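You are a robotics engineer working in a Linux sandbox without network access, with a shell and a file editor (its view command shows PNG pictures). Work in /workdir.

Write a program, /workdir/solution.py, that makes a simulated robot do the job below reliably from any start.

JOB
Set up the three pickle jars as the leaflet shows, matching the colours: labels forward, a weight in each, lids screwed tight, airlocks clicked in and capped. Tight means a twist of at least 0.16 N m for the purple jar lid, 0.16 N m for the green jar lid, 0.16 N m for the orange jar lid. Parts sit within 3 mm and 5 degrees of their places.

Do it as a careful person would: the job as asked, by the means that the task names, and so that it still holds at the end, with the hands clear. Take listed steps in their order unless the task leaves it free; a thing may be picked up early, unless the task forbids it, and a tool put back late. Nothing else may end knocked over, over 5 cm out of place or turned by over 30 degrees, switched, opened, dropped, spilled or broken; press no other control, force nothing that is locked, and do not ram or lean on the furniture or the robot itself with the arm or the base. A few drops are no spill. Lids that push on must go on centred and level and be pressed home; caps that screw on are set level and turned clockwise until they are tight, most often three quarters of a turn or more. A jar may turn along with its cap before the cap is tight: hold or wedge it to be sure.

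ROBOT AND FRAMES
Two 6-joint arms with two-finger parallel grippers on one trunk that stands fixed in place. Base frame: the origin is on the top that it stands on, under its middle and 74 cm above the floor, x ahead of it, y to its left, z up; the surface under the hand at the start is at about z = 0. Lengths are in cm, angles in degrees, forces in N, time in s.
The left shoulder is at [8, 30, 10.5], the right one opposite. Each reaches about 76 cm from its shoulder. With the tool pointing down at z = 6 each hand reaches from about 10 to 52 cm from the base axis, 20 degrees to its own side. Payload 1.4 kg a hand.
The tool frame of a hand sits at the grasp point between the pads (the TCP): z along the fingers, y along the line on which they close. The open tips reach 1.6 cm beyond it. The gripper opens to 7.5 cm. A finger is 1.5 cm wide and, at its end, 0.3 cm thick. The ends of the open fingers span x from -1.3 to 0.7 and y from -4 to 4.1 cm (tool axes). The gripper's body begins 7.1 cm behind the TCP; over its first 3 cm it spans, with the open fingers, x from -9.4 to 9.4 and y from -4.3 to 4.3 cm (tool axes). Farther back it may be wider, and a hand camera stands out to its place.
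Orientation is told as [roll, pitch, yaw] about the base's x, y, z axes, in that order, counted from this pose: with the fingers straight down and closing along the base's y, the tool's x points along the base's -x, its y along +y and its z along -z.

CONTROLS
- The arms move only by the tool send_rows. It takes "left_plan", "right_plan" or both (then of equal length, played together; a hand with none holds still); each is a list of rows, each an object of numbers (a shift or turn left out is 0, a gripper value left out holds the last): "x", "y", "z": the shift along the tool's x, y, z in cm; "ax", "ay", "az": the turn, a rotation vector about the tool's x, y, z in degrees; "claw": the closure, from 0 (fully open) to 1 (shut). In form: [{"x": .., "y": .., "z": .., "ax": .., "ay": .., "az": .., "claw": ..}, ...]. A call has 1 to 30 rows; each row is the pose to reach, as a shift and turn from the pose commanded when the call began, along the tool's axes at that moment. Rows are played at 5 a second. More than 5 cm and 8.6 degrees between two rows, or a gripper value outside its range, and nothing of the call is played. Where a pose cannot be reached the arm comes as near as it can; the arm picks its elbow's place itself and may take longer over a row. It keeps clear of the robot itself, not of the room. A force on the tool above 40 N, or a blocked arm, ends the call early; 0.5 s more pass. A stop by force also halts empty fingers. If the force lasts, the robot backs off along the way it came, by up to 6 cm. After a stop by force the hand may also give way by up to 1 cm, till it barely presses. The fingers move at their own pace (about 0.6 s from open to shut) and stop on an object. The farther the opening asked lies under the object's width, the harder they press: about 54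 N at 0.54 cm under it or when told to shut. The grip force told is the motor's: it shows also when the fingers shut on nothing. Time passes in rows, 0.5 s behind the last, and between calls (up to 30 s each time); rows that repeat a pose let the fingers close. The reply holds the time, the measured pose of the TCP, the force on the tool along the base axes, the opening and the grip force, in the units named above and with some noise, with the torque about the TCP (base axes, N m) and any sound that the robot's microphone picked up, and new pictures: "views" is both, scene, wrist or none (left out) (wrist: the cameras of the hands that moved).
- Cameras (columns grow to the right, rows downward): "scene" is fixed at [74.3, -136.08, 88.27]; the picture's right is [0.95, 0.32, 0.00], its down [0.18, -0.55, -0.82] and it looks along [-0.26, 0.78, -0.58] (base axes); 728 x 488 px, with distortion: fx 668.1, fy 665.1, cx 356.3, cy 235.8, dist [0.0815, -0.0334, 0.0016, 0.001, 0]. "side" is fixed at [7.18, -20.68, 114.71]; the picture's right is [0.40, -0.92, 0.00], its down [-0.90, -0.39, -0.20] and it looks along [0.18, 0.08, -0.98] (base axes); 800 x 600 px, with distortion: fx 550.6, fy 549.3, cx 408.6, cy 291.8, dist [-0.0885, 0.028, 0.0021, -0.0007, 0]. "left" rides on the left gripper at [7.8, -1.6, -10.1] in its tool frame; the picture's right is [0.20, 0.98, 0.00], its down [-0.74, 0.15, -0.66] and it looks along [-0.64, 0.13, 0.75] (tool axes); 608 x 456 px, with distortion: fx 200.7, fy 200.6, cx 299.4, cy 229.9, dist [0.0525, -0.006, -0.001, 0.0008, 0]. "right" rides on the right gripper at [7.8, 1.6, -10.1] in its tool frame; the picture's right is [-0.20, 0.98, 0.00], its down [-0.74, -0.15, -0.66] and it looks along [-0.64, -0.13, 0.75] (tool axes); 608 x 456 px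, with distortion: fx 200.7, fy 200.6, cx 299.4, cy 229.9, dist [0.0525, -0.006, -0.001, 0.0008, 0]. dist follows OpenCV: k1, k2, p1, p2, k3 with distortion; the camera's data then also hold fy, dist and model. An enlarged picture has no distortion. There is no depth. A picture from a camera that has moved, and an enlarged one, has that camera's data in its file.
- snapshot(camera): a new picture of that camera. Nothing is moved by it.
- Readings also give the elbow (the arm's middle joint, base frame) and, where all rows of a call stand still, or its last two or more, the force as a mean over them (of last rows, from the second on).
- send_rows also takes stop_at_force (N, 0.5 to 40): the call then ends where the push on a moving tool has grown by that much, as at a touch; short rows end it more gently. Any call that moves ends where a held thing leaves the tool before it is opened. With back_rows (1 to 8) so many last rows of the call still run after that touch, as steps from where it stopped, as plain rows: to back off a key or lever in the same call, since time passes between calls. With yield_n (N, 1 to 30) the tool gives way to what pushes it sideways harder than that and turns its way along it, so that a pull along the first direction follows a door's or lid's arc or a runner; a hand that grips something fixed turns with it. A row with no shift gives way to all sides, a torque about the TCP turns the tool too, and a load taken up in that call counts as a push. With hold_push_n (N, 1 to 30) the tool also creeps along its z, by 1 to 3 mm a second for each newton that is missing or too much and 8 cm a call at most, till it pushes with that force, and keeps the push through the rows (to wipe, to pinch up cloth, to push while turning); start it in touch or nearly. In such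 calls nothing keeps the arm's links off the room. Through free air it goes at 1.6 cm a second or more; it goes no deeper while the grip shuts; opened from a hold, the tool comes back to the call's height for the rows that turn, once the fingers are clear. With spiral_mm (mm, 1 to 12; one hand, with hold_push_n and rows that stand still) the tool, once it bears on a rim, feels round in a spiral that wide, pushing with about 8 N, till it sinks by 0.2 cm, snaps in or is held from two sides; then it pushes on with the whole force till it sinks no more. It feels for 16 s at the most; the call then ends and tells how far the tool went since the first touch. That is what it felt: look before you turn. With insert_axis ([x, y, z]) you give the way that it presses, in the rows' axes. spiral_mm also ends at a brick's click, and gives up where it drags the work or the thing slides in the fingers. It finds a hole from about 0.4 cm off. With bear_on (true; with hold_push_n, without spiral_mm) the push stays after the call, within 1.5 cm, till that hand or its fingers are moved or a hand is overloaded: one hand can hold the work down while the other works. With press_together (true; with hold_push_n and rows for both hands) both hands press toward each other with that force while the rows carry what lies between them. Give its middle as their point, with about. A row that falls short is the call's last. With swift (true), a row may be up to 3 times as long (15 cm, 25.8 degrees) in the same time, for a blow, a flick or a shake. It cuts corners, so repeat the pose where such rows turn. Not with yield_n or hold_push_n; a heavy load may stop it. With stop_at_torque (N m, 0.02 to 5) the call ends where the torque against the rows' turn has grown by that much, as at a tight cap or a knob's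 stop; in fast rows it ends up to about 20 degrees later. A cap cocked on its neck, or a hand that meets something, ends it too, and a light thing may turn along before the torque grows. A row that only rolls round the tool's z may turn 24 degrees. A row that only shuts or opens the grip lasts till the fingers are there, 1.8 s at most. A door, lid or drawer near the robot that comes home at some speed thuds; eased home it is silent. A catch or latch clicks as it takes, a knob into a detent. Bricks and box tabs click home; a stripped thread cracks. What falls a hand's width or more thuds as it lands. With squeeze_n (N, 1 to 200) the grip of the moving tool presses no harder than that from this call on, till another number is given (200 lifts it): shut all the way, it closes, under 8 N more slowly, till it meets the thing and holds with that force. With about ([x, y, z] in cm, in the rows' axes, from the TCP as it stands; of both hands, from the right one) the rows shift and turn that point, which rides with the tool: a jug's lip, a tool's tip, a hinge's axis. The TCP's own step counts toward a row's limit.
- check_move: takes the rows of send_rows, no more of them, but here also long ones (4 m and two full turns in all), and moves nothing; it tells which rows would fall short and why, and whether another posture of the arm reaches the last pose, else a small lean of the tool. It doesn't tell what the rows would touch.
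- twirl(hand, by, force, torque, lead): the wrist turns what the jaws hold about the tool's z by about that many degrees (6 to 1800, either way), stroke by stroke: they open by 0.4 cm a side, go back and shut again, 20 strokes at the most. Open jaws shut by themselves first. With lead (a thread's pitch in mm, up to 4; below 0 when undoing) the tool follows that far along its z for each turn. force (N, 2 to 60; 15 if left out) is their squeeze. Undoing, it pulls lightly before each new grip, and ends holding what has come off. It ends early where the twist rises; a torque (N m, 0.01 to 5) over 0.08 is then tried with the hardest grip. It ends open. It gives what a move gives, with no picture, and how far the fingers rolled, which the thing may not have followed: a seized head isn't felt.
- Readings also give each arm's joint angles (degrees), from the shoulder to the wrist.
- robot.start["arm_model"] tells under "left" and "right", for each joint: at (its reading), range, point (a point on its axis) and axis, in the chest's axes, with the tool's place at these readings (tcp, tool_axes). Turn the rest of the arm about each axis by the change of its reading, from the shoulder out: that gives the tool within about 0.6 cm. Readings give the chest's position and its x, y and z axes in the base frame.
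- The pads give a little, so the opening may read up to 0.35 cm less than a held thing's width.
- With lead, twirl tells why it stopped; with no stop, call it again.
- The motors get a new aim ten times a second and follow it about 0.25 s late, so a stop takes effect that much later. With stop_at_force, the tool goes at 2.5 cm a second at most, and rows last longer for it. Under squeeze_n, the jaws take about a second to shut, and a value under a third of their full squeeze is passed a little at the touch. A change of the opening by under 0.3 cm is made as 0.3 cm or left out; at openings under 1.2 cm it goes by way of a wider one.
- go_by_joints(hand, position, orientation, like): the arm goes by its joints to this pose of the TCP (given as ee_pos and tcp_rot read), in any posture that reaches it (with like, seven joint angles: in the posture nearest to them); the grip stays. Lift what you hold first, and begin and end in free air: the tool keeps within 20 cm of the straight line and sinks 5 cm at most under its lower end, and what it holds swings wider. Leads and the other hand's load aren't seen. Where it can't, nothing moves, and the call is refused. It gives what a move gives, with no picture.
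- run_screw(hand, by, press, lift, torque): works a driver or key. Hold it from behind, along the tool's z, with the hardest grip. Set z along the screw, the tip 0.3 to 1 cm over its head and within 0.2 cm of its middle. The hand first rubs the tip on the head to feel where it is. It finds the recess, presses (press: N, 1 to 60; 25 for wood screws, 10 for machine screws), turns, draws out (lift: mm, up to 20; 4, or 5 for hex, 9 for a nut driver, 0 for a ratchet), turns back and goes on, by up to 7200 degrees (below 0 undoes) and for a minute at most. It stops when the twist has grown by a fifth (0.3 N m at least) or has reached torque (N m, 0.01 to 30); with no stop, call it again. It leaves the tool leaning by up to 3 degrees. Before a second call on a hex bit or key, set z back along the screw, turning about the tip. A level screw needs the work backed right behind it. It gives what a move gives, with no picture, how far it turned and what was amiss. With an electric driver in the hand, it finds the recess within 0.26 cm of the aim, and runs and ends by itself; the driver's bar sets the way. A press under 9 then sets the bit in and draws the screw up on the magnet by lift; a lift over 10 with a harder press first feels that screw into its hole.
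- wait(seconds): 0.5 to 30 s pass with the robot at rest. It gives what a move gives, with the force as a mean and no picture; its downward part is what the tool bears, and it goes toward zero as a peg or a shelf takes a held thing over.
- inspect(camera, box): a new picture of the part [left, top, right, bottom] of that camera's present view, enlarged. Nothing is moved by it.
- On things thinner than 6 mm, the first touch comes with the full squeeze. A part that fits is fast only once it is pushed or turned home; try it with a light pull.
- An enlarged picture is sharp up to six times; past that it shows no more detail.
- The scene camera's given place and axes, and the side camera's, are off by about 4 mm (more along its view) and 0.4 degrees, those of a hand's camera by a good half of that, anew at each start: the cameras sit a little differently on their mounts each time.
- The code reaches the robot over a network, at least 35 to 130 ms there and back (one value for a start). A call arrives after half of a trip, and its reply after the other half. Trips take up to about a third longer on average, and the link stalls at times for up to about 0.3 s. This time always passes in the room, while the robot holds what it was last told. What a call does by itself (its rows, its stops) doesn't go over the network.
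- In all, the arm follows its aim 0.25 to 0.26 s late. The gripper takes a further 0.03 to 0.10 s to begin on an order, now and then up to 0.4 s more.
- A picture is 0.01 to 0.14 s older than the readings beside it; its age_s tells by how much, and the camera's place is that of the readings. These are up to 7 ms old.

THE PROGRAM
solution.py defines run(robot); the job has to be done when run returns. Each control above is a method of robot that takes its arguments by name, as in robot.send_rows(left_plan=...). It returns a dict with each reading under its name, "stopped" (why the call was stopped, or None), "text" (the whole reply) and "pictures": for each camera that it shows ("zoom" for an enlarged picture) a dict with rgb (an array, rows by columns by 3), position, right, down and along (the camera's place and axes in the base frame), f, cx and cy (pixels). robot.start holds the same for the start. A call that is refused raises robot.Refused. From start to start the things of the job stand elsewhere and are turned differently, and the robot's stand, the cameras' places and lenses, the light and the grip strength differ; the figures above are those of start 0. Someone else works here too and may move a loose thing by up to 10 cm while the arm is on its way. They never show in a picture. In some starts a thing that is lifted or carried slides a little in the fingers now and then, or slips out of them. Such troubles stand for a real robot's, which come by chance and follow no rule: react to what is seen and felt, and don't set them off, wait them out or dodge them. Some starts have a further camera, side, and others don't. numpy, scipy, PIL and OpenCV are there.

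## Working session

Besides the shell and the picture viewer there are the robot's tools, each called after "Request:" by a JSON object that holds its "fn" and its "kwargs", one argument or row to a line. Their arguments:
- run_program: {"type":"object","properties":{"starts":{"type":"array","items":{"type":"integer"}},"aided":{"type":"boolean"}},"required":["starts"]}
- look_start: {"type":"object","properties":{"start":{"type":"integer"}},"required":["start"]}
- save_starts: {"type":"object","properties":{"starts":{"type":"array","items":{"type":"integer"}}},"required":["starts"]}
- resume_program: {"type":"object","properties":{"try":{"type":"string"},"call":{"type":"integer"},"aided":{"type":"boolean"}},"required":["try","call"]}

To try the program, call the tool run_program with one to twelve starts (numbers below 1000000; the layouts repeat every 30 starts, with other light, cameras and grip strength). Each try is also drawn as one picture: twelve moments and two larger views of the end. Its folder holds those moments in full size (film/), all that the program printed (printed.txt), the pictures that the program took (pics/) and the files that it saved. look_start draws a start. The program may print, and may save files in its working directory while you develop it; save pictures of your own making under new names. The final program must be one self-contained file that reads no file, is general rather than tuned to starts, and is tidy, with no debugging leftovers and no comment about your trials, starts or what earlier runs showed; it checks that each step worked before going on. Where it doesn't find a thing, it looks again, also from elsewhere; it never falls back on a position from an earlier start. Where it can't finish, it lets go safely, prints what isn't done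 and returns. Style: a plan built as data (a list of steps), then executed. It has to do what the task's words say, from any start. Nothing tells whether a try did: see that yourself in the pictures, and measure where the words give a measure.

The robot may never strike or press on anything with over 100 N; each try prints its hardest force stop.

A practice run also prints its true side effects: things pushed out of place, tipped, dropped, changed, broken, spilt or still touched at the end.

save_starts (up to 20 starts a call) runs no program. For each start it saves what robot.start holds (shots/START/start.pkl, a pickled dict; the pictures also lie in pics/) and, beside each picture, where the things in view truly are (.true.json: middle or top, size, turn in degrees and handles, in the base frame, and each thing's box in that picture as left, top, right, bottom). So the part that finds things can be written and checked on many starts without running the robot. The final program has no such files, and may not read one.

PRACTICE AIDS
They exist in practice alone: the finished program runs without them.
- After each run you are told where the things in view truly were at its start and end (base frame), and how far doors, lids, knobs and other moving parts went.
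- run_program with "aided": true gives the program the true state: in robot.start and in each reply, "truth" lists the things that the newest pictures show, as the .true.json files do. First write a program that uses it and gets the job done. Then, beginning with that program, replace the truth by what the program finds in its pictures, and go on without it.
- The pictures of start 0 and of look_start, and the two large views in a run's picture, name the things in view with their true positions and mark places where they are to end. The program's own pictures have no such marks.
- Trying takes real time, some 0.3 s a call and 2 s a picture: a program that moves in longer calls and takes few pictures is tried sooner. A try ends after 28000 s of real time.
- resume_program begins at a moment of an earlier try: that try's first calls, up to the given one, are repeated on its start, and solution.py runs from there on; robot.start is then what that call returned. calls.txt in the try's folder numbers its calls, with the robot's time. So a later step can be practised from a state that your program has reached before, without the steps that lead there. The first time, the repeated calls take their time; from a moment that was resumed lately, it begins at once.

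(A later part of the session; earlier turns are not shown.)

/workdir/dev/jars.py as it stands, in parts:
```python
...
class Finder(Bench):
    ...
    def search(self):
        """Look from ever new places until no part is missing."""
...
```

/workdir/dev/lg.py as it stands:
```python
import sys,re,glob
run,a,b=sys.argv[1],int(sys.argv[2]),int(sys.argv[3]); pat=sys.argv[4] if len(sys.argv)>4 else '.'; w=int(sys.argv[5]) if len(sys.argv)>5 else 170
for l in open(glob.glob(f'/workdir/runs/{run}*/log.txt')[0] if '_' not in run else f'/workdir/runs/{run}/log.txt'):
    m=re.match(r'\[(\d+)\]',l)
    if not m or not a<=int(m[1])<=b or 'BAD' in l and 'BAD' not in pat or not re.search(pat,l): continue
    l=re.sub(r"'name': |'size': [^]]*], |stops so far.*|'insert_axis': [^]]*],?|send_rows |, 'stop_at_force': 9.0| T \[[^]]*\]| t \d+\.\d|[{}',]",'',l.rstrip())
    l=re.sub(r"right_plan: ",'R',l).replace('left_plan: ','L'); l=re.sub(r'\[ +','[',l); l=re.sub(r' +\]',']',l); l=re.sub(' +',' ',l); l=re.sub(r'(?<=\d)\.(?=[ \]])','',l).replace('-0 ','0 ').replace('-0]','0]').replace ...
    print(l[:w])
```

```bash
cd /workdir; cat src/i_finder.py; cat dev/full.py
```

```text
# ---------------------------------------------------------------- finding the things

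# A weight may pass for a cap, but no cap for a weight; so the weight is tried first.
WANTED = [(kind, colour) for kind in ('lid', 'airlock', 'jar') for colour in COLOURS] + 3 * [('weight', None), ('cap', None)]
# The sets of pieces that tell a part from others of its colour, and how well one set and the whole have to fit.
TELLING = {'jar': ([[0, 1, 2]], 0.36), 'weight': ([[1]], 0.42), 'lid': ([[2], [3]], 0.45),
           'airlock': ([[0, 1, 2, 3]], 0.4), 'cap': ([[1], [2]], 0.48)}


def table_spots(step):
    """Spots of the table's plane about as far out as the arms reach."""
    spots = grid(np.arange(-4, 95, step), np.arange(-115, 115, step), (0,))
    return spots[np.min([norm(spots - base) for base in BASES.values()], 0) < 88]


def spots_round(middle, reach, step):
    return middle * [1, 1, 0] + grid(*2 * [np.arange(-reach, reach + 0.01, step)], (0,))


class Finder(Bench):
    def __init__(self, robot):
        super().__init__(robot)
        self.cameras = [FixedCamera(robot, name) for name in ('side', 'scene') if name in robot.start['pictures']]
        self.pockets = {}  # each colour's x along the rack
        self.homes = []  # the stand as it was first seen, if it has been
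        self.lost = []  # things as they were last thought to be, before they were dropped or found to be gone

    def missing(self):
        return list(collections.Counter(WANTED) - collections.Counter((thing.kind, thing.colour) for thing in self.things))

    def seat(self, kind, colour):
        return self.calibration.rack() @ frame([self.pockets[colour], 0, SHAPES[kind].seat])

    def fitted(self, kind, colour):
        return next((thing for thing in self.find(kind) if thing.pocket == colour), None)

    def was_lost(self, kind):
        """Whether a part of this kind has gone astray, so that it may lie anyhow."""
        return kind in PARTS and any(old.kind == kind for old in self.lost)

    def on_table(self, kind, spots, tilts=None):
        """The poses in which a thing may lie at those of the spots that are free; once lost, on top of the rack too."""
        if self.was_lost(kind):
            over_rack = (np.abs(to_local(self.calibration.rack(), spots))[:, :2] < (15, 4.5)).all(1)
            spots = spots + np.outer(over_rack, RACK_TOP * Z)
        taken = ROBOT_SOLIDS + solids_of(self.things)
        return spread(stances(kind, tilts), spots[clearance(as_balls(spots[:, None] + Z), taken, 2.0) > 0.8])

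    def places(self, kind):
        """The poses among which a thing is sought."""
        spots, rack = table_spots({'rack': 2, 'leaflet': 3, 'stand': 1.5}.get(kind, 0.8)), place(self.calibration.rack())
        if kind == 'rack':
            return spread(stances(kind), spots[(spots[:, 0] > 10) & (norm(spots) < 80)])
        poses = self.on_table(kind, spots[norm(spots - rack) < 70])
        if kind == 'leaflet':
            return poses[(norm(place(poses) - rack) > 20) & ((unit(place(poses) - rack) * poses[:, :3, 1]).sum(1) > 0.75)]
        return poses

    def seek_large(self, kind, eyes):
        """Find the rack, the leaflet or the stand. True if it is known now."""
        if self.find(kind):
            return True
        thing = Thing(kind, None, np.eye(4))
        fits = [locate(self.view(eye, thing), thing, self.places(kind), 8, 5 if kind == 'leaflet' else 3) for eye in eyes]
        found = best_of(found for found in fits if found and found.quality > SEEN[kind] + 0.1 and found.in_sight > 0.45)
        if not found:
            return False
        thing.pose = found.pose
        self.things.append(thing)
        if kind == 'rack':
            self.calibration.state[-3:] = *place(thing.pose)[:2], bearing(thing.pose[:3, 0])
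        elif kind == 'stand':
            self.homes = self.homes or [Thing(kind, None, thing.pose)]
            thing.pose = swung(thing.pose, 180 * (thing.pose[:3, 0] @ self.homes[0].pose[:3, 0] < 0))
        return True

    def identify(self, eye, colour, spot):
        """Enlarge a spot. Returns the part of this colour (None: white) that it shows most likely, and the merit of that."""
        view = self.view(eye, Thing('cap', None, frame(spot)), spot + grid((-4.5, 4.5), (-4.5, 4.5), (0, 9 if colour else 2)))
        choices = [(None, -1)]
        for kind in dict.fromkeys(kind for kind, wanted in WANTED if wanted == colour):
            for tilt in SHAPES[kind].tilts[:None if self.was_lost(kind) else 1]:
                thing = Thing(kind, colour, frame(spot))
                found = self.locate_near(view, thing, spot, tilt)
                if found and found.in_sight > 0.45:
                    thing.pose = moved(found.pose, max(0, -thing.points(found.pose)[:, 2].min()) * Z)
                    if kind == 'jar':
                        note_labels(view, thing, found)
                    choices.append((thing, self.merit(thing, found)))
            if max(merit for _, merit in choices) > 0.05:
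                break
        return max(choices, key=lambda choice: choice[1])

    def let_downs(self, thing):
        """How often a part like this has been thought to lie here, and was then missed."""
        return sum(old.kind == thing.kind and norm(old.middle - thing.middle) < 2 and old.upset == thing.upset for old in self.lost)

    def merit(self, thing, found):
        """How convincing a fit of a part is: above 0 if it will do."""
        pieces, least = TELLING[thing.kind]
        merit = (found.quality + np.take(found.by_piece, pieces).mean(1).max()) / 2 - least - 0.1 * thing.upset
        return min(merit, merit * ramp(found.in_sight, 0.4, 0.75)) - 0.06 * self.let_downs(thing)

    def pocket_spots(self):
        """The middles of the pockets that are thought to be empty."""
        spots = apply(self.calibration.rack(), np.outer(POCKETS, X))
        return [spot for spot in spots if all(norm((thing.middle - spot)[:2]) > 2.5 for thing in self.things if thing.kind in PARTS)]

    def locate_near(self, view, thing, spot, tilt):
        """The best fit of a part that rests near a spot, on the table or in the pocket there; or None."""
        count = 3 if thing.kind in ROUND and tilt % 180 == 0 else 6
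        pocket = next((pocket for pocket in self.pocket_spots() if norm(pocket - spot) < 2.5), None)
        outside = None
        if pocket is None or self.was_lost(thing.kind):
            outside = locate(view, thing, self.on_table(thing.kind, spots_round(spot, 4, 0.4), [tilt]), count, 1.0)
        if pocket is None:
            return outside
        poses = stances(thing.kind, (0, 25, 50, 180) if thing.kind == 'airlock' else [tilt])
        poses = spread(poses, spots_round(pocket, 0.5 if thing.kind == 'jar' else 2.5, 0.5) + POCKET_FLOOR * Z)
        on_tip = frame(spots_round(pocket, 1.3, 1.3) + POCKET_FLOOR * Z) if thing.kind == 'airlock' else ()
        return best_of([outside, locate(view, thing, poses, count, 1.0), *(fit_resting(view, thing, pose, 0.6) for pose in on_tip)])

    def candidates(self, eye):
        """Give the parts, with their merits, that this eye sees where one of the missing ones may be."""
        tried = []
        for kind, colour in self.missing():
            if (kind, colour) not in self.missing():
                continue
            sought = Thing(kind, colour, np.eye(4))
            view = self.view(eye, sought)
            if colour is None:
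                view.screens += [thing.points() for thing in self.find('stand') + ([] if self.was_lost(kind) else self.find('rack'))]
            poses = likely_poses(view, sought, self.places(kind), 3 if colour else 8, 5)
            pockets = [spot for spot in self.pocket_spots() if view.shows(view.pixel(spot)) and eye in self.cameras]
            for spot in [place(pose @ frame(sought.shape.middle * Z)) * [1, 1, 0] for pose in poses] + pockets:
                if (kind, colour) in self.missing() and not any(old == colour and norm(at - spot) < 2.5 for old, at in tried):
                    tried.append((colour, spot))
                    yield self.identify(eye, colour, spot)

    def is_new(self, thing):
        """Whether a part is one of the missing ones, and at a free place."""
        others = solids_of(self.besides(*self.find('rack')))
        return (thing.kind, thing.colour) in self.missing() and clearance(as_balls(thing.middle), others) > 0.5

    def lies_oddly(self, thing):
        """Whether a part has fallen over, or onto the rack."""
        return thing.upset or self.was_lost(thing.kind) and thing.points()[:, 2].min() > POCKET_FLOOR / 2

    def seek_parts(self, eyes, checked):
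        """Find those of the missing parts that these eyes see; go closer to doubtful ones, and note the spots checked."""
        doubtful = []
        for eye in eyes:
            for thing, merit in self.candidates(eye):
                if merit > 0.12 and self.is_new(thing) and not self.lies_oddly(thing):
                    self.things.append(thing)
                elif merit > -0.1:
                    doubtful.append((thing, merit))
        for thing, merit in sorted(doubtful, key=lambda choice: -choice[1]):
            spot = thing.middle * [1, 1, 0]
            looks = sum(norm(spot - old) < 2.5 for old in checked)
            if self.is_new(thing) and looks < (3 if merit > -0.03 else 1):
                checked.append(spot)
                self.allow_for_missing()
                with contextlib.suppress(Trouble):
                    arm = self.arm_for(spot)
                    self.engage(arm)
                    self.face(arm, thing.middle, 14, bearing(spot - BASES[arm.hand]) + (0, 70, -70)[looks], 15)
                    thing, merit = self.identify(arm, thing.colour, spot)
                if merit > 0 and self.is_new(thing):
                    self.things.append(thing)

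    def allow_for_missing(self):
        """Keep the arms above the parts that may be anywhere."""
        height = max(({'jar': 9.6, 'airlock': 7.6}.get(kind, 2.5) for kind, _ in self.missing()), default=0)
        self.unseen = [block(200, 200, 0, height)] if height else []

    def eyes(self):
        return self.cameras + [arm for arm in self.arms.values() if arm.calibrated]

    def poses_to_search_from(self):
        """Move the arms to one pose after another, and give the eyes that have a new view each time."""
        yield self.eyes()
        for hand, outward in itertools.product(('right', 'left'), (-15, -45, PARKING)):
            with contextlib.suppress(Trouble):
                self.rise(self.arms[hand])
                self.park(self.arms[hand], outward)
                yield self.eyes()
        for arm in (self.arms['right'], self.arms['left']):
            for distance, heading in itertools.product((45, 22, 65), range(-60, 91, 30)):
                spot = BASES[arm.hand] * [1, 1, 0] + distance * spin(Z, heading if arm.hand == 'right' else -heading)[:3, 0]
                if clearance(as_balls(spot + Z), self.walls + solids_of(self.find('leaflet'))) > 3:
                    with contextlib.suppress(Trouble):
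                        self.engage(arm)
                        self.face(arm, spot, 22, tilt=10)
                        yield [arm]

    def search(self):
        """Look from ever new places until no part is missing."""
        checked = []
        for eyes in self.poses_to_search_from():
            self.seek_large('stand', eyes)
            self.seek_parts(eyes, checked)
            self.allow_for_missing()
            if not self.missing():
                return self.fence_in()
        self.unseen = []
        raise NotFound('not found: ' + ', '.join(str(Thing(*wanted, None)) for wanted in self.missing()))

    def forget(self, thing):
        self.things.remove(thing)
        self.lost.append(thing)

    def lose(self, thing):
        self.forget(thing)
        raise Trouble(f'the {thing} is no longer where it was')

    def review(self, *exempt):
        """Check with the fixed cameras that the loose things are where they were."""
        unchecked = [thing for thing in self.besides(*exempt) if thing.loose and not self.let_downs(thing)]
        for camera in self.cameras:
            view = camera.look() if unchecked else None
            for thing in unchecked[:]:
                view.screens = self.screens(thing)
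                if view.shows(view.pixel(thing.points())).all() and view.hides(thing.points()).mean() < 0.1:
                    poses = spread(thing.pose[None], spots_round(0 * Z, 0.8, 0.4))
                    if contrasts(view, likeness(view, thing), thing.kind, poses).max() > 0.2:
                        unchecked.remove(thing)
                    elif all(self.measure(eye, thing) is None for eye in self.cameras):
                        self.lose(thing)

    def read_label(self, jar):
        """Turn a jar's frame so that its label is in front."""
        def sure():
            return np.ptp(np.sort(jar.labels)[-2:]) > 0.6

        for camera in self.cameras:
            if not sure():
                self.measure(camera, jar, 0.5)
        arm = self.arm_for(jar.middle)
        azimuths = bearing(jar.pose[:3, 1]) + 90 * np.arange(4)
        for face in np.argsort(np.abs(wrapped(azimuths - bearing(jar.middle - BASES[arm.hand])))):
            if not sure() and jar.labels[face] > -0.7:
                with contextlib.suppress(Trouble):
                    self.engage(arm)
                    self.face(arm, jar.middle, 10, azimuths[face], 25)
                    self.measure(arm, jar)
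        face = np.argmax(jar.labels)
        jar.pose, jar.labels = jar.pose @ FACES[face], np.roll(jar.labels, -face)

    def align(self, camera):
        """Correct a fixed camera's pose, so that it sees the rack where the arm does."""
        rack, = self.find('rack')
        view = self.view(camera, rack, rack.points() + 3 * np.sign(rack.points() - rack.middle))
        leeway = freedom(rack.pose, place(camera.pose), camera.pose[:3, :3], [0.6, 0.6, 0.7], [0.4] * 3)
        found = fit(view, rack, rack.pose, leeway, search_reaches(3 * view.focal[0] / view.depth(rack.middle)))
        if found.quality > SEEN['rack'] and found.in_sight > 0.3:
            camera.pose = rack.pose @ np.linalg.inv(found.pose) @ camera.pose

    def read_rack(self):
        """Turn the rack's frame so that its labels are in front, and tell the pockets by their colours."""
        rack, = self.find('rack')
        leaflet, = self.find('leaflet')
        labels = np.zeros((2, 3, 3))
        likelier = 180 * ((leaflet.middle - rack.middle) @ rack.pose[:3, 1] < 0)
        for along, side in itertools.product((0, -8, 8), (likelier, likelier + 180)):
            with contextlib.suppress(Trouble):
                arm = self.arm_for(place(rack.pose @ spin(Z, side) @ frame(-40 * Y)))
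                self.engage(arm)
                self.face(arm, place(rack.pose @ spin(Z, side) @ frame([along, -4.5, 1])), 12, bearing(rack.pose[:3, 1]) + side)
                seen = self.sight_rack(arm)
                labels += rack_labels(self.view(arm, rack), rack.pose if seen is None else seen)
            labelled = labels[..., :2].max(1).sum(1)  # by purple and green alone, as bare wood may pass for orange
            face = labelled.argmax()
            (best, order), (second, _), *_ = sorted(
                ((labels[face, range(3), order].sum(), order) for order in itertools.permutations(range(3))), reverse=True)
            if min(np.ptp(labelled), best - second) > 0.2:
                self.calibration.state[-1] += 180 * face
                rack.pose = self.calibration.rack()
                self.pockets = {COLOURS[colour]: x for colour, x in zip(order, POCKETS)}
                return
        raise Trouble("the rack's labels cannot be made out")

    def survey(self):
        """Find the rack and the leaflet, and learn the errors of the right arm and the fixed cameras."""
        self.things, self.unseen = [], [block(200, 200, 0, 9.6)]
        for outward in (None, PARKING, -15, -45):
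            for arm in self.arms.values() if outward else ():
                with contextlib.suppress(Trouble):
                    self.park(arm, outward)
            if self.seek_large('rack', self.cameras) and any(
                    self.seek_large('leaflet', eyes) for eyes in (self.cameras, self.arms.values())):
                break
        else:
            raise Trouble('the rack and the leaflet are not both in sight')
        self.fence_in()
        self.park(self.arms['left'])
        self.calibrate(self.arms['right'])
        self.park(self.arms['right'])
        for camera in self.cameras:
            self.align(camera)
"""Runs the built program with logging; the truth (aided) is used for the log only."""
from harness import *
import jars
from jars import *
def pack(view):
    v=View.__new__(View); v.__dict__.update(view.__dict__)
    v.image=cv2.imencode('.png',np.clip(view.image,0,255).round().astype(np.uint8))[1]; return v
def unpack(v):
    v.image=cv2.imdecode(v.image,1).astype(np.float32); return v
def instrument(P):
    os.makedirs('fits',exist_ok=True); rec=[]; of=jars.fit
    def fit(view,thing,*a,**k):
        f=of(view,thing,*a,**k); rec.append((view,thing,f,a)); return f
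    jars.fit=fit
    def note(tag,view,thing,f,start,ok,extra=''):
        t=P.true(thing) if thing.kind in NAMES_KINDS else None
        mid=place(f.pose)+f.pose[:3,2]*{'jar':4.7,'weight':1.225}.get(thing.kind,thing.shape.middle)
        P.say(f'  {tag}',thing,'ok' if ok else 'NO','q %.2f vis %.2f'%(f.quality,f.in_sight),np.array(f.by_piece) if tag=='identify' else '','moved',between(start,f.pose).round(1),'at',mid,'lean %.1f'%lean(f.pose),*(['err',mid-t['centre'],'tilt',t['tilt'],'yaw',t['yaw'],'%.0f'%bearing(f.pose[:3,2 if thing.kind=='airlock' else 0])] if t else []),extra)
        im=dbg.draw(view,thing,start,k=1,col=(255,0,0)); im=dbg.draw(view,thing,f.pose,im,k=1)
        fn=f'fits/{P.n:04d}_{tag}_{thing.kind}'; Image.fromarray(im).save(fn+'.jpg',quality=85)
        pickle.dump((pack(view),thing,start,f,t),open(fn+'.pkl','wb'))
    def wrap(cls,name,getthing):
        f0=getattr(cls,name)
        def g(s,*a,**k):
            rec.clear(); th=getthing(s,*a); start=None if th is None else (a[0].load if name=='measure_held' else th.pose).copy()
            r=f0(s,*a,**k)
            if name=='identify':
                for kind in PARTS:
                    c=[x for x in rec if x[1].kind==kind]
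                    if c:
                        b=best_of(x[2] for x in c); view,thing,_,aa=next(x for x in c if x[2] is b); thing=Thing(kind,thing.colour,b.pose)
                        note(name,view,thing,b,aa[0],r[0] is not None and r[0].kind==kind,'merit %.2f'%r[1])
            elif rec:
                b=best_of(x[2] for x in rec); note(name,rec[0][0],th,b,start,r is not None and r is not False,getattr(a[0],'name',getattr(a[0],'hand',''))+(f' labels {np.round(th.labels,1)}' if th.kind=='jar' else ''))
            return r
        setattr(cls,name,g)
    wrap(Job,'measure',lambda s,eye,th,*a:th); wrap(Job,'measure_held',lambda s,arm:arm.held); wrap(Job,'sight_rack',lambda s,arm:s.find('rack')[0]); wrap(Job,'identify',lambda s,*a:None)
    trace(P,Job,['survey','search','lay_out','pick','put_down','drag','clear_for','read_rack','check_stand','get_at','put_in','put_weight_in','check_weight','take_lid_off','turn_lid','screw_lid','click_airlock','put_stand_back','calibrate','recover','set_upright','set_aside','lose','clear_hands'])
    osk=Job.sink
    def sink(s,arm,seat):
        r=osk(s,arm,seat); P.say('SINK',arm.held,r,place(arm.load)-place(seat)-SETTING[arm.held.kind][2]*Z); return r
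    Job.sink=sink
    ooc=Job.off_centre
    def off_centre(s,arm,w):
        r=ooc(s,arm,w); t=P.true(w); j=P.true(s.fitted('jar',w.pocket))
        P.say('OFF',None if r[1] is None else r[1][:2],'true',(np.array(t['centre'])-j['centre'])[:2] if t and j else None); return r
    Job.off_centre=off_centre
    ono=Job.neck_offset
    def neck_offset(s,arm,jar,seat):
        rec.clear(); r=ono(s,arm,jar,seat); b=best_of(x[2] for x in rec); note('neck',rec[0][0],jar,b,jar.pose,r is not None,arm.hand)
        j=P.true(jar); l=P.true(arm.held)
        P.say('NECK',r,'true',(np.array(j['centre'])-l['centre']+place(arm.load)-place(seat))[:2] if j and l else None); return r
    Job.neck_offset=neck_offset
    oul=Job.under_lid
    def under_lid(s,colour):
        views=[]; ov=s.view
        def view(*a):
            v=ov(*a); views.append((pack(v),list(v.screens))); return v
        s.view=view
        try: r=oul(s,colour)
        finally: del s.view
        w=s.fitted('weight',colour); jar=s.fitted('jar',colour); t=P.true(w); j=P.true(jar); os.makedirs('low',exist_ok=True)
        pickle.dump((views,w,jar,s.fitted('lid',colour),t,j),open(f'low/{P.n}_{colour}.pkl','wb'))
        P.say('UNDER',colour,'%.2f'%r,'views',len(views),'true',(np.array(t['centre'])-j['centre'])[:2] if t and j else None); return r
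    Job.under_lid=under_lid
    oa=Job.attempt
    def attempt(s,action):
        def act():
            try: return action()
            except (Trouble,P.Refused) as e: P.troubles.append(f'{P.n}: {e}'); raise
        s.step=getattr(s,'step',-3)+1; checkpoint(P,s,f'{s.step:02d}_{P.n}') if s.step>=0 else None
        P.say('cpu %.0f'%time.process_time()); return oa(s,act)
    Job.attempt=attempt; P.troubles=[]
    os_=Job.search
    def search(s):
        os_(s)
        for th in s.things:
            c=[t for t in P.all if NAMES.get(t['name'])==(th.kind,th.colour)]
            if c and th.kind!='leaflet':
                t=min(c,key=lambda t:norm(np.array(t['centre'])-th.middle)); e=norm((th.middle-t['centre'])[:2])
                if e>1.6: P.say('BAD',th,th.middle,t); P.troubles.append(f'{P.n}: BAD {th} {e:.1f}')
    Job.search=search
NAMES_KINDS=(*PARTS,'stand')
def finish(P):
    print('calls',P.n,'t',P.last_t,'cpu %.0f'%time.process_time(),'MB',__import__('resource').getrusage(0).ru_maxrss//1024,*P.troubles[:14],sep=' | ')
def run(robot,no_side=False):
    if no_side: robot.start['pictures'].pop('side',None)
    P=Proxy(robot); instrument(P); oi=Job.__init__
    def init(s,r): oi(s,r); P.B=s
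    Job.__init__=init
    try: jars.run(P)
    except Capped: print('CAPPED')
    finally: finish(P)
def resume(robot,path,upto=None):
    P,B,_=restore(robot,path); instrument(P); k=B.step; B.step-=1
    try: B.execute(B.plan()[k:upto])
    finally: finish(P)
```

```bash
cd /workdir; cp -r src src_043; cd dev; python lg.py 043_start103 760 905 '==|!!|~|SINK|OFF|NECK|UNDER|measure' 210 | head -90
```

```text
[761] L24 stop_at_torque: 0.3 hold_push_n: 3 pos [32.86 -10.6 11.78] F [-1.7 2.7 0.1] w 5.8 26.9 STOP stopped in row 4 (left hand): the torque grew by the amount asked; the commanded pose is now the measured on
[768] L24 stop_at_torque: 0.3 hold_push_n: 3 pos [32.95 -10.59 11.71] F [-0.5 0.0 0.1] w 5.68 25.7 STOP stopped in row 3 (left hand): the torque grew by the amount asked; the commanded pose is now the measured 
[773] ~ green jar lid [33.3 -9.1 10.8] -> [33.3 -9.1 10.0] yaw -87.0 -88.0 tilt 0
[774] m green lid ok q 0.65 vis 1.00 moved [-0.1 -0.2 0 -0.4 0.5 0] at [33.27 -9.32 10.03] lean 0.6 err [-0.03 -0.22 0.03] tilt 0 yaw -88.0 -45 left
[774] == check_weight orange
[775] !! check_weight the left arm did not get there: a pose is out of reach
[775] == recover
[777] == search
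[777] == set_upright
[777] == check_weight orange
[789] UNDER orange 0.23 views 5 true [0.1 -0.2]
[789] == check_weight purple
[794] UNDER purple 0.12 views 2 true [0.1 0.1]
[794] == check_weight green
[799] UNDER green 0.06 views 2 true [0 -0.1]
[799] == click_airlock orange
[799] == put_in airlock orange
[800] == pick orange airlock@[48.12 -9.33 1.49] Move(right cost 4.3 final to [40.49 -16.32 11.7] tilts [6.07 89])
[803] m orange airlock ok q 0.62 vis 1.00 moved [0 0.1 -0.3 0.7 -0.3 -0.3] at [47.85 -9.16 1.44] lean 90.2 err [0.15 -0.06 -0.06] tilt 90 yaw -35.0 -35 right
[804] m orange airlock ok q 0.62 vis 1.00 moved [0 0 0 0 0.1 0.2] at [47.85 -9.15 1.45] lean 90.1 err [0.15 -0.05 -0.05] tilt 90 yaw -35.0 -35 right
[810] held orange airlock ok q 0.48 vis 0.74 moved [0.3 0.1 0.1 0.2 -0.6 0] at [47.87 -9.26 4.62] lean 90.6 err [0.17 -0.06 0.02] tilt 90 yaw 74.0 -35 right
[813] held orange airlock ok q 0.53 vis 0.74 moved [-0.2 0 0 0.1 0.9 0.1] at [40.7 -16.28 16.68] lean 1.3 err [0.2 -0.08 -0.22] tilt 1 yaw -142.0 -150 right
[816] m orange lid NO q 0.00 vis 0.00 moved [0 0 0 0 0 0] at [40.54 -16.35 10] lean 0.0 err [0.24 -0.05 0] tilt 0 yaw 164.0 -46 right
[819] held orange airlock ok q 0.49 vis 0.74 moved [0 0 0 0 -0.1 0.1] at [40.41 -16.26 15.22] lean 0.3 err [0.11 0.04 -0.18] tilt 0 yaw -142.0 6 right
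[822] held orange airlock ok q 0.49 vis 0.74 moved [0 0 0 0 -0.1 0.1] at [40.46 -16.27 15.18] lean 0.3 err [0.16 0.13 -0.22] tilt 0 yaw -142.0 64 right
[826] SINK orange airlock True [0.03 0.04 0.26]
[830] ~ orange airlock [40.3 -16.4 15.4] -> [40.3 -16.3 13.8] yaw -142.0 -139.0 tilt 0
[830] m orange airlock ok q 0.54 vis 0.98 moved [-0.1 0 -0.2 0.3 -0.1 0] at [40.44 -16.25 13.57] lean 0.3 err [0.14 0.05 -0.23] tilt 0 yaw -139.0 -161 right
[832] m orange airlock ok q 0.65 vis 1.00 moved [-0.1 0 0.1 0.3 -0.7 4.1] at [40.38 -16.28 13.93] lean 0.8 err [0.08 0.02 0.13] tilt 0 yaw -139.0 160 right
[848] == click_airlock purple
[848] == put_in airlock purple
[849] ~ orange airlock [40.3 -16.3 13.8] -> [40.3 -16.3 13.7] yaw -139.0 -139.0 tilt 0
[849] == pick purple airlock@[62.26 -17.98 1.49] Move(right cost 9.3 via to [22.32 9.1 1.48] tilts [34.58 34])
[851] ~ purple airlock [61.9 -17.5 1.5] -> [70.0 -22.3 1.5] yaw 0.0 -93.0 tilt 90
[851] m purple airlock NO q 0.06 vis 1.00 moved [-0.1 1.6 0 -2.5 0.4 0.2] at [62.23 -19.72 1.4] lean 89.1 err [-7.77 2.58 -0.1] tilt 90 yaw -93.0 -3 right
[851] == lose purple airlock@[62.26 -17.98 1.49]
[851] !! lose the purple airlock is no longer where it was
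[851] !! pick the purple airlock is no longer where it was
[851] !! put_in the purple airlock is no longer where it was
[851] !! click_airlock the purple airlock is no longer where it was
[851] == recover
[854] == search
[861] == set_upright
[861] == click_airlock purple
[861] == put_in airlock purple
[862] == pick purple airlock@[70.24 -22.62 1.47] Move(right cost 12.4 via to [22.32 9.1 1.48] tilts [48.32 48])
[865] m purple airlock ok q 0.51 vis 1.00 moved [-0.3 0.1 -0.2 -0.2 -0.2 0.4] at [70.03 -22.71 1.19] lean 90.1 err [0.03 -0.41 -0.31] tilt 90 yaw -93.0 -4 right
[868] m purple airlock ok q 0.40 vis 1.00 moved [0.1 -0.2 -0.6 -4.6 -5.8 0.3] at [69.4 -22.68 1.22] lean 96.4 err [-0.6 -0.38 -0.28] tilt 90 yaw -93.0 -8 right
[869] == get_at purple airlock@[69.4 -22.68 1.47] arr(36 4 4) arr(56)
[869] !! get_at the purple airlock is out of reach
[869] !! put_in the purple airlock is out of reach
[869] !! click_airlock the purple airlock is out of reach
[869] == recover
[872] == search
[874] == set_upright
[874] == click_airlock purple
[874] == put_in airlock purple
[875] == pick purple airlock@[70.38 -23.01 1.5] Move(right cost 13.0 via to [22.32 9.1 1.48] tilts [49.12 48])
[878] m purple airlock ok q 0.51 vis 1.00 moved [-0.1 -0.4 -0.3 0.5 -0.8 0.9] at [70.07 -22.57 1.34] lean 90.0 err [0.07 -0.27 -0.16] tilt 90 yaw -93.0 -4 right
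[884] m purple airlock ok q 0.51 vis 1.00 moved [-0.1 -0.2 0 0.2 0 0] at [70.04 -22.4 1.36] lean 90.0 err [0.04 -0.1 -0.14] tilt 90 yaw -93.0 -4 right
[890] held purple airlock ok q 0.48 vis 0.73 moved [0 0 0.1 -0.3 -3.3 0] at [70.04 -22.51 3.93] lean 93.3 err [0.04 -0.21 -0.27] tilt 90 yaw -93.0 -4 right
[890] == put_down right arr(1 4 4)
[893] held purple airlock ok q 0.55 vis 0.73 moved [0.1 0 0.1 -0.4 -4.6 0] at [24.16 12.02 4.56] lean 94.1 err [0.46 0.02 -0.04] tilt 90 yaw -30.0 59 right
[899] ~ purple airlock [23.7 12.0 4.6] -> [23.7 11.9 1.5] yaw -30.0 -29.0 tilt 90
[899] m purple airlock ok q 0.55 vis 1.00 moved [0.1 0.1 -0.1 0.4 0.5 -0.2] at [24 11.91 1.57] lean 89.5 err [0.3 0.01 0.07] tilt 90 yaw -29.0 60 right
[900] == pick purple airlock@[24 11.91 1.48] Move(left cost 3.4 final to [26.45 -2.08 11.7] tilts [21.52 68])
[905] m purple airlock ok q 0.55 vis 1.00 moved [-0.1 -0.3 -0.6 -0.7 1 -1] at [23.47 11.54 1.43] lean 88.5 err [-0.23 -0.36 -0.07] tilt 90 yaw -29.0 60 left
```

```bash
cd /workdir/dev; python lg.py 043_start109 385 520 '==|!!|~|SINK|OFF|NECK|UNDER|measure' 210 | head -80; cat wfit.py
```

```text
[386] ~ pickle weight [26.1 -2.2 12.2] -> [26.2 -2.2 8.4] yaw -123.0 -123.0 tilt 0
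[386] m weight ok q 0.80 vis 1.00 moved [0 0.1 0.1 -0.3 0.5 0] at [26.5 -2.07 8.48] lean 0.5 err [0.3 0.13 0.08] tilt 0 yaw -123.0 -45 right
[388] m weight ok q 0.80 vis 1.00 moved [0 0.1 0 -0.3 0.2 0] at [26.46 -2.08 8.47] lean 0.3 err [0.26 0.12 0.07] tilt 0 yaw -123.0 -45 right
[389] OFF [0.08 -0.02] true [0.1 0]
[389] == put_weight_in green
[389] == put_in weight green
[391] == pick weight@[34.52 -46 1] Move(right cost 2.7 final to [33.42 -9.21 10.7] tilts [24.99 25])
[394] m weight ok q 0.76 vis 1.00 moved [-0.6 -0.4 0 -0.1 0 0] at [33.82 -46.1 1.18] lean 0.1 err [-0.18 -0.1 -0.02] tilt 0 yaw -119.0 -30 right
[397] m weight ok q 0.75 vis 1.00 moved [0 -0.1 0 -0.1 0 0] at [33.8 -46.15 1.23] lean 0.1 err [-0.2 -0.15 0.03] tilt 0 yaw -119.0 -30 right
[401] !! pick the fingers did not close on the weight
[401] !! put_in the fingers did not close on the weight
[401] !! put_weight_in the fingers did not close on the weight
[401] == recover
[404] == search
[404] == set_upright
[404] == put_weight_in green
[404] == put_in weight green
[405] ~ pickle weight [34.0 -46.0 1.2] -> [35.6 -54.0 1.2] yaw -119.0 -116.0 tilt 0
[406] == pick weight@[33.8 -46.15 1] Move(right cost 3.1 final to [33.42 -9.21 10.7] tilts [25.1 25])
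[409] m weight NO q 0.24 vis 1.00 moved [3.9 0.5 0.4 0 0 0] at [35.01 -49.85 1.64] lean 0.1 err [-0.59 4.15 0.44] tilt 0 yaw -116.0 -80 right
[409] == lose weight@[33.8 -46.15 1]
[409] !! lose the weight is no longer where it was
[409] !! pick the weight is no longer where it was
[409] !! put_in the weight is no longer where it was
[409] !! put_weight_in the weight is no longer where it was
[409] == recover
[412] == search
[434] == set_upright
[434] == put_weight_in green
[434] == put_in weight green
[436] == pick weight@[35.35 -54.23 1.16] Move(right cost 2.7 final to [33.42 -9.21 10.7] tilts [24.98 25])
[438] m weight ok q 0.73 vis 1.00 moved [0 0.1 -0.1 0 0 0] at [35.42 -54.16 1.24] lean 0.1 err [-0.18 -0.16 0.04] tilt 0 yaw -116.0 -40 right
[440] m weight ok q 0.69 vis 1.00 moved [0.1 0.1 0 -0.1 0 0] at [35.54 -54.11 1.41] lean 0.1 err [-0.06 -0.11 0.21] tilt 0 yaw -116.0 -40 right
[445] held weight ok q 0.84 vis 0.65 moved [0.1 -0.1 -0.1 -1.4 -1.9 0] at [35.55 -54.25 4.06] lean 2.2 err [-0.05 -0.05 0.16] tilt 0 yaw -116.0 -40 right
[447] held weight ok q 0.84 vis 0.66 moved [-0.2 0 0.2 0.3 2.6 0.1] at [33.32 -9.23 13.5] lean 2.9 err [0.22 -0.03 0] tilt 2 yaw -41.0 35 right
[450] held weight ok q 0.85 vis 0.65 moved [0 0 0 0.1 0.2 0.1] at [33.4 -9.28 12.11] lean 0.2 err [0.3 -0.08 0.01] tilt 1 yaw -41.0 35 right
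[452] held weight ok q 0.85 vis 0.65 moved [0 0 0 0.4 0 0] at [33.41 -9.29 12.1] lean 0.6 err [0.31 -0.09 0] tilt 1 yaw -41.0 35 right
[461] SINK weight True [0.01 0.06 -0.05]
[465] ~ pickle weight [33.1 -9.2 12.1] -> [33.4 -9.3 8.4] yaw -41.0 -41.0 tilt 0
[465] m weight ok q 0.81 vis 1.00 moved [0.1 0.1 -0.1 -0.7 0.1 0] at [33.56 -9.24 8.33] lean 0.7 err [0.16 0.06 -0.07] tilt 0 yaw -41.0 -45 right
[467] m weight ok q 0.80 vis 1.00 moved [0.1 0.1 -0.1 -0.7 0 0] at [33.57 -9.26 8.33] lean 0.7 err [0.17 0.04 -0.07] tilt 0 yaw -41.0 -45 right
[468] OFF [0.14 -0.03] true [0.2 0]
[480] SINK weight True [-0.08 -0.05 -0.02]
[484] ~ pickle weight [33.4 -9.3 8.4] -> [33.3 -9.4 8.4] yaw -41.0 -41.0 tilt 0
[484] OFF [0.03 -0.11] true [0.1 -0.1]
[484] == screw_lid orange
[484] == put_in lid orange
[486] == pick orange lid@[6.75 14 1.23] Move(right cost 6.3 final to [40.48 -16.3 10.7] tilts [30 30])
[489] m orange lid ok q 0.82 vis 1.00 moved [0.5 -0.4 0.6 0 -0.2 0] at [6.88 14.62 1.84] lean 0.2 err [0.18 0.32 0.64] tilt 0 yaw 114.0 120 right
[491] m orange lid ok q 0.81 vis 1.00 moved [0 0 0.6 0.1 -0.2 0] at [6.88 14.66 1.82] lean 0.4 err [0.18 0.36 0.62] tilt 0 yaw 114.0 120 right
[494] !! pick the right hand is held back
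[494] !! put_in the right hand is held back
[494] !! screw_lid the right hand is held back
[494] == recover
[497] == search
[497] == set_upright
[497] == screw_lid orange
[497] == put_in lid orange
[498] == pick orange lid@[6.88 14.66 1.23] Move(right cost 8.5 via to [36 -32 0] tilts [10.34 10])
[500] !! pick the right arm did not get there: a pose is out of reach
[500] !! put_in the right arm did not get there: a pose is out of reach
[500] !! screw_lid the right arm did not get there: a pose is out of reach
[500] == recover
[503] == search
[503] == set_upright
[503] == screw_lid orange
[503] == put_in lid orange
[504] == pick orange lid@[6.88 14.66 1.23] Move(left cost 9.3 via to [28 12 0] tilts [9.62 10])
[506] == calibrate left
from full import *
import glob,re
from multiprocessing import Pool
def one(f):
    v,th,start,f0,t=pickle.load(open(f,'rb'))
    if not th.pocket or t is None or abs(t['centre'][2]-8.4)>0.1: return
    v=unpack(v); out=[]
    def plain(): return best_of(fit_resting(v,th,moved(start,s),0.25) for s in GROPING[1:])
    def tight(z): return best_of(fit(v,th,s,freedom(s,place(s),np.eye(3),[0.25,0.25,z],[0.5]*3),(20,10,6,4,3)) for s in moved(start,GROPING[1:]))
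    def filt():
        fs=[fit_resting(v,th,moved(start,s),0.25) for s in GROPING[1:]]
        return max(fs,key=lambda f:f.quality-0.01*np.square(f.amounts).sum())
    for g in (plain,filt,lambda:tight(0.1)):
        r=g(); out.append((*(place(r.pose)+[0,0,1.225]-t['centre']),r.quality,norm(r.amounts),*v.offset(place(r.pose)+0.45*Z,np.array(t['centre'])-0.775*Z)[:2]))
    return f,np.array(out)
if __name__=='__main__':
    fs=sorted(glob.glob('/workdir/runs/04[013]_*/fits/*_measure_weight.pkl'))
    with Pool(2) as p: R=[r for r in p.map(one,fs) if r]
    A=np.array([r[1] for r in R]); print(A.shape)
    for k,n in enumerate(('plain','filt','tight')):
        e=norm(A[:,k,:2]); print(n,'xy',np.quantile(e,(.5,.9,.97,1)),'z',np.quantile(abs(A[:,k,2]),(.5,.9,.97,1)),'q',np.quantile(A[:,k,3],(0,.03,.1,.5)),'ray',np.quantile(norm(A[:,k,5:]),(.5,.9,.97,1)))
    for f,a in R:
        if abs(a[:,2]).max()>0.45 or norm(a[:,5:]-a[0,5:]).max()>0.1: print(f[14:-19],*(x[:5] for x in a))
```

```bash
cd /workdir/dev; python lg.py 043_start109 486 502 '' 330 | head -40; python lg.py 043_start103 773 777 '' 330; python lg.py 043_start103 1010 1050 '==|!!|~|SINK|OFF|NECK|UNDER|m |held' 230
```

```text
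[486] == pick orange lid@[6.75 14 1.23] Move(right cost 6.3 final to [40.48 -16.3 10.7] tilts [30 30])
[487] R2 pos [33.04 -8.66 15.19] F [-0.26 -0.46 -0.62] w 7.49 0.0
[488] R22 pos [6.15 15.07 6.93] F [-0.3 -3.1 -0.6] w 7.49 0.1
[489] m orange lid ok q 0.82 vis 1.00 moved [0.5 -0.4 0.6 0 -0.2 0] at [6.88 14.62 1.84] lean 0.2 err [0.18 0.32 0.64] tilt 0 yaw 114.0 120 right
[490] R2 pos [6.16 15.7 7.41] F [-0.1 -3.5 -1.2] w 7.49 0.0
[491] m orange lid ok q 0.81 vis 1.00 moved [0 0 0.6 0.1 -0.2 0] at [6.88 14.66 1.82] lean 0.4 err [0.18 0.36 0.62] tilt 0 yaw 114.0 120 right
[492] R7 pos [6.19 15.73 5.08] F [-0.8 -0.5 0.6] w 7.49 0.1 right hand out of reach approached as far as the arm can: row 6 (row 6: the arm would meet the robots body; short by 0.4 cm and 0.0 degrees)
[493] R2 pos [6.19 15.73 5.08] F [-1.3 -0.9 1.5] w 7.49 0.0 right hand out of reach approached as far as the arm can: row 1 (row 1: the arm would meet the robots body; short by 0.5 cm and 0.0 degrees)
[494] R2 pos [6.19 15.73 5.08] F [-0.4 -1.3 0.6] w 7.49 0.1 right hand out of reach approached as far as the arm can: row 1 (row 1: the arm would meet the robots body; short by 0.5 cm and 0.0 degrees)
[494] !! pick the right hand is held back
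[494] !! put_in the right hand is held back
[494] !! screw_lid the right hand is held back
[494] == recover
[495] wait seconds: 0.5 pos [6.19 15.74 5.07] F [-0.05 -1.39 0.49] w 7.49 0.1
[496] wait seconds: 0.5 pos [6.19 15.74 5.07] F [-0.27 -1.06 0.13] w 7.49 0.0
[497] R6 pos [6.23 15.84 13.17] F [-0.2 -1.2 -1.0] w 7.49 0.0
[497] == search
[497] == set_upright
[497] == screw_lid orange
[497] == put_in lid orange
[498] == pick orange lid@[6.88 14.66 1.23] Move(right cost 8.5 via to [36 -32 0] tilts [10.34 10])
[499] R30 pos [9.85 14.48 12.63] F [0.3 4.4 1.6] w 7.49 0.0
[500] R16 pos [5.93 15.64 7.29] F [0.0 1.4 0.4] w 7.49 0.1 right hand out of reach approached as far as the arm can: row 16 (row 16: the arm would meet the robots body; short by 0.5 cm and 5.0 degrees)
[500] !! pick the right arm did not get there: a pose is out of reach
[500] !! put_in the right arm did not get there: a pose is out of reach
[500] !! screw_lid the right arm did not get there: a pose is out of reach
[500] == recover
[501] wait seconds: 0.5 pos [5.93 15.63 7.28] F [0.75 1.39 0.48] w 7.49 0.1
[502] wait seconds: 0.5 pos [5.93 15.63 7.28] F [0.65 1.37 0.17] w 7.49 0.1
[773] ~ green jar lid [33.3 -9.1 10.8] -> [33.3 -9.1 10.0] yaw -87.0 -88.0 tilt 0
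[773] sight_rack rack ok q 0.55 vis 0.30 moved [-0.1 0.2 0 0.1 0 0.3] at [33.53 -8.99 1.19] lean 0.1 left
[774] m green lid ok q 0.65 vis 1.00 moved [-0.1 -0.2 0 -0.4 0.5 0] at [33.27 -9.32 10.03] lean 0.6 err [-0.03 -0.22 0.03] tilt 0 yaw -88.0 -45 left
[774] CHECKPOINT 11_774
[774] cpu 170
[774] == check_weight orange
[775] L28 pos [33.77 -8.69 21.01] F [2.0 -2.9 1.3] w 7.24 0.1 left hand out of reach approached as far as the arm can: row 4 (row 4: joint 4 at its end (1 is at the shoulder); short by 1.0 cm and 1.0 degrees)
[775] !! check_weight the left arm did not get there: a pose is out of reach
[775] == recover
[776] wait seconds: 0.5 pos [27.26 -37.87 22.59] F [-0.25 -0.26 -0.07] w 7.24 0.1
[777] wait seconds: 0.5 pos [27.26 -37.87 22.59] F [-0.07 0.25 -0.12] w 7.24 0.1
[777] == search
[777] == set_upright
[777] == check_weight orange
[1013] held cap ok q 0.71 vis 0.67 moved [0.1 -0.1 -0.1 -0.4 -2.6 0] at [39.59 -41.04 3.59] lean 2.5 err [-0.01 0.06 -0.01] tilt 0 yaw 69.0 -20 right
[1015] held cap ok q 0.71 vis 0.69 moved [0 0 -0.1 -0.4 -0.8 -0.1] at [40.44 -16.38 19.77] lean 0.8 err [0.24 0.02 -0.03] tilt 1 yaw 113.0 24 right
[1019] held cap ok q 0.72 vis 0.71 moved [-0.1 0 0 -0.4 -3 -0.1] at [40.27 -16.36 18.5] lean 3.2 err [0.07 -0.06 0] tilt 0 yaw 114.0 25 right
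[1022] held cap ok q 0.77 vis 0.67 moved [0.1 0 -0.1 -0.5 -2.2 -0.1] at [40.51 -16.31 18.39] lean 2.4 err [0.31 -0.01 -0.11] tilt 0 yaw 114.0 25 right
[1029] SINK cap True [-0.01 0.05 0.19]
[1033] ~ airlock cap [40.2 -16.3 18.5] -> [40.3 -16.3 16.8] yaw 114.0 114.0 tilt 9
[1035] !! put_in the cap does not sit right
[1035] == recover
[1037] == search
[1037] == set_upright
[1037] == put_in cap orange
[1038] == get_at cap@[32.83 -26.8 0.8] arr(36 4 4) arr(16)
[1038] == clear_for cap@[32.83 -26.8 0.8] Move(right cost 3.6 final to [40.47 -16.31 17.5] tilts [20 20]) [cap@[40.33 -16.29 16.75]]
[1039] == pick cap@[40.33 -16.29 16.75] Move(right cost 1.7 final to [44 -28 0] tilts [22.67 15])
[1049] held cap ok q 0.78 vis 0.70 moved [0 -0.1 -0.5 -1.4 6.2 0.1] at [40.5 -16.2 19.34] lean 2.3 err [0.2 0.1 -0.16] tilt 0 yaw 113.0 15 right
[1049] == put_down right arr(1 4 4)
```

```bash
cd /workdir/dev; python lg.py 043_start103 1022 1036 '' 260; ls ../runs/043_start103/fits | grep -E '^10(2|3)'; grep -h 'SINK cap' ../runs/04*/log.txt | awk '{print $NF}' | tr -d ']' | sort -n | tr '\n' ' '
```

```text
[1022] held cap ok q 0.77 vis 0.67 moved [0.1 0 -0.1 -0.5 -2.2 -0.1] at [40.51 -16.31 18.39] lean 2.4 err [0.31 -0.01 -0.11] tilt 0 yaw 114.0 25 right
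[1023] R1 pos [39.9 -16.21 20.24] F [-3.1 -1.0 -1.6] w 3.68 16.3
[1024] R1 pos [39.85 -16.17 20.19] F [1.0 0.7 0.7] w 3.68 16.3
[1025] R1 pos [39.79 -16.27 20.12] F [-2.7 -0.1 -1.4] w 3.68 16.3
[1026] R3 squeeze_n: 6.0 pos [39.66 -16.28 19.94] F [-0.05 0.16 0.06] w 3.68 7.0
[1027] R3 pos [39.71 -16.27 18.8] F [2.3 0.5 3.1] w 3.68 7.3
[1028] R1 pos [39.7 -16.22 18.76] F [1.6 0.5 5.1] w 3.68 6.3
[1029] R6 hold_push_n: 3 pos [39.77 -16.22 18.65] F [0.46 0.52 3.06] w 3.68 7.0
[1029] SINK cap True [-0.01 0.05 0.19]
[1030] R3 squeeze_n: 1 pos [39.78 -16.21 18.62] F [-2.15 -0.7 -0.71] w 3.68 5.2
[1031] R2 pos [39.92 -16.15 18.58] F [-0.6 -0.17 -0.32] w 5.28 0.0
[1032] R5 pos [39.96 -16.17 22.54] F [-3.0 -1.0 -2.8] w 5.28 0.0
[1033] ~ airlock cap [40.2 -16.3 18.5] -> [40.3 -16.3 16.8] yaw 114.0 114.0 tilt 9
[1033] m cap ok q 0.81 vis 1.00 moved [0 0.1 0.3 7.5 -1.1 0] at [40.45 -16.32 16.76] lean 7.5 err [0.15 -0.02 -0.04] tilt 9 yaw 114.0 -46 right
[1034] R5 pos [36.15 -17.49 23.95] F [1.0 0.8 2.0] w 5.28 0.1
[1035] m cap ok q 0.82 vis 1.00 moved [-0.1 0 0.3 8 -1.1 0] at [40.33 -16.29 16.75] lean 8.1 err [0.03 0.01 -0.05] tilt 9 yaw 114.0 -46 right
[1035] !! put_in the cap does not sit right
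[1035] == recover
[1036] wait seconds: 0.5 pos [36.14 -17.49 23.95] F [1.51 0.08 1.45] w 5.28 0.0
1020_sight_rack_rack.jpg
1020_sight_rack_rack.pkl
1021_measure_lid.jpg
1021_measure_lid.pkl
1022_measure_held_cap.jpg
1022_measure_held_cap.pkl
1033_measure_cap.jpg
1033_measure_cap.pkl
1035_measure_cap.jpg
1035_measure_cap.pkl
-0.21 -0.16 -0.12 -0.11 -0.11 -0.09 -0.09 -0.08 -0.07 -0.07 -0.06 -0.06 -0.06 -0.06 -0.06 -0.06 -0.06 -0.05 -0.05 -0.05 -0.05 -0.05 -0.04 -0.04 -0.04 -0.04 -0.04 -0.04 -0.03 -0.03 -0.03 -0.02 -0.02 -0.02 -0.02 -0.01 -0.01 -0.01 -0.01    0.01 0.01 0.01 0.01 0.01 0.01 0.01 0.02 0.02 0.02 0.02 0.03 0.03 0.03 0.03 0.04 0.06 0.07 0.07 0.11 0.19 0.24 
```

```bash
cd /workdir/runs; grep -h '~ airlock cap' 0[34]*/log.txt | grep -E -- '-> \[[^]]* 1[67]\.[0-9]\]' | sed -E 's/.*-> \[[^ ]+ [^ ]+ ([0-9.]+)\].*tilt ([0-9]+)/\1 \2/' | sort | uniq -c
```

```text
    120 16.5 0
      1 16.8 9
```

```bash
cd /workdir/runs; python3 - <<'E'
import re,glob,numpy as np
D={}
for f in sorted(glob.glob('03[5-9]_*/log.txt')+glob.glob('04*/log.txt')):
    L=open(f).read().split('\n')
    for l in L:
        m=re.search(r'measure (?:\w+ )?(cap|weight|lid|airlock|jar) ok q ([\d.]+).* at \[\s*([-\d.]+)\s+([-\d.]+)\s+([-\d.]+)\s*\] lean ([\d.]+) err \[([^\]]*)\] tilt (\d+)',l)
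        if m:
            k=m[1]; z=float(m[5]); e=np.array(m[7].split(),float)
            zt=z-e[2]
            want={'cap':16.5,'weight':8.4,'lid':10,'airlock':13.7,'jar':5.5}[k]
            if abs(zt-want)<0.35 or k=='lid' and abs(zt-10.8)<0.3: D.setdefault(k,[]).append((float(m[6]),int(m[8]),f[:12],l[:8]))
for k,v in D.items():
    a=np.array([x[0] for x in v if x[1]<=1]); print(k,len(a),np.quantile(a,(.5,.9,.97,.99,1)).round(1),[x for x in v if x[1]>1 or x[0]>4])
E
grep -H 'SINK cap' 04*/log.txt | grep -E '0\.(24|19|11)\]'
```

```text
jar 108 [0.2 0.5 0.8 1.  1.1] []
weight 184 [0.5 0.9 4.1 4.3 4.4] [(4.2, 0, '043_start93/', '[429]   '), (4.1, 0, '043_start93/', '[442]   '), (4.1, 0, '043_start93/', '[455]   '), (4.3, 0, '043_start93/', '[467]   '), (4.1, 0, '043_start93/', '[479]   '), (4.3, 0, '043_start99/', '[522]   '), (4.4, 0, '043_start99/', '[526]   ')]
lid 652 [0.7 1.  1.2 2.2 6.5] [(4.6, 0, '035_start11/', '[1031]  '), (2.5, 2, '036_start70/', '[736]   '), (6.5, 0, '036_start81/', '[780]   '), (4.2, 0, '043_start64/', '[974]   ')]
airlock 210 [0.9 3.  4.4 5.4 6. ] [(5.6, 0, '035_start12/', '[858]   '), (4.2, 0, '035_start19/', '[904]   '), (4.1, 0, '035_start5/l', '[879]   '), (5.4, 0, '035_start5/l', '[930]   '), (4.5, 0, '038_start82/', '[884]   '), (4.4, 0, '040_start68/', '[1372]  '), (4.3, 0, '041_start80/', '[1206]  '), (5.3, 0, '043_start102', '[823]   '), (4.4, 0, '043_start102', '[895]   '), (4.1, 0, '043_start115', '[934]   '), (5.1, 0, '043_start64/', '[941]   '), (4.4, 0, '043_start90/', '[1021]  '), (6.0, 0, '043_start95/', '[955]   ')]
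cap 102 [1.4 1.8 2.  2.1 2.3] [(7.5, 9, '043_start103', '[1033]  '), (8.1, 9, '043_start103', '[1035]  '), (11.7, 9, '043_start103', '[1041]  '), (8.1, 9, '043_start103', '[1043]  ')]
040_start88/log.txt:[1318] SINK cap True [ 0.18 -0.01 -0.11]
043_start103/log.txt:[1029] SINK cap True [-0.01  0.05  0.19]
043_start106/log.txt:[1093] SINK cap True [0.37 0.25 0.11]
043_start109/log.txt:[1060] SINK cap True [ 0.11  0.08 -0.11]
043_start64/log.txt:[1096] SINK cap True [0.22 0.27 0.24]
```

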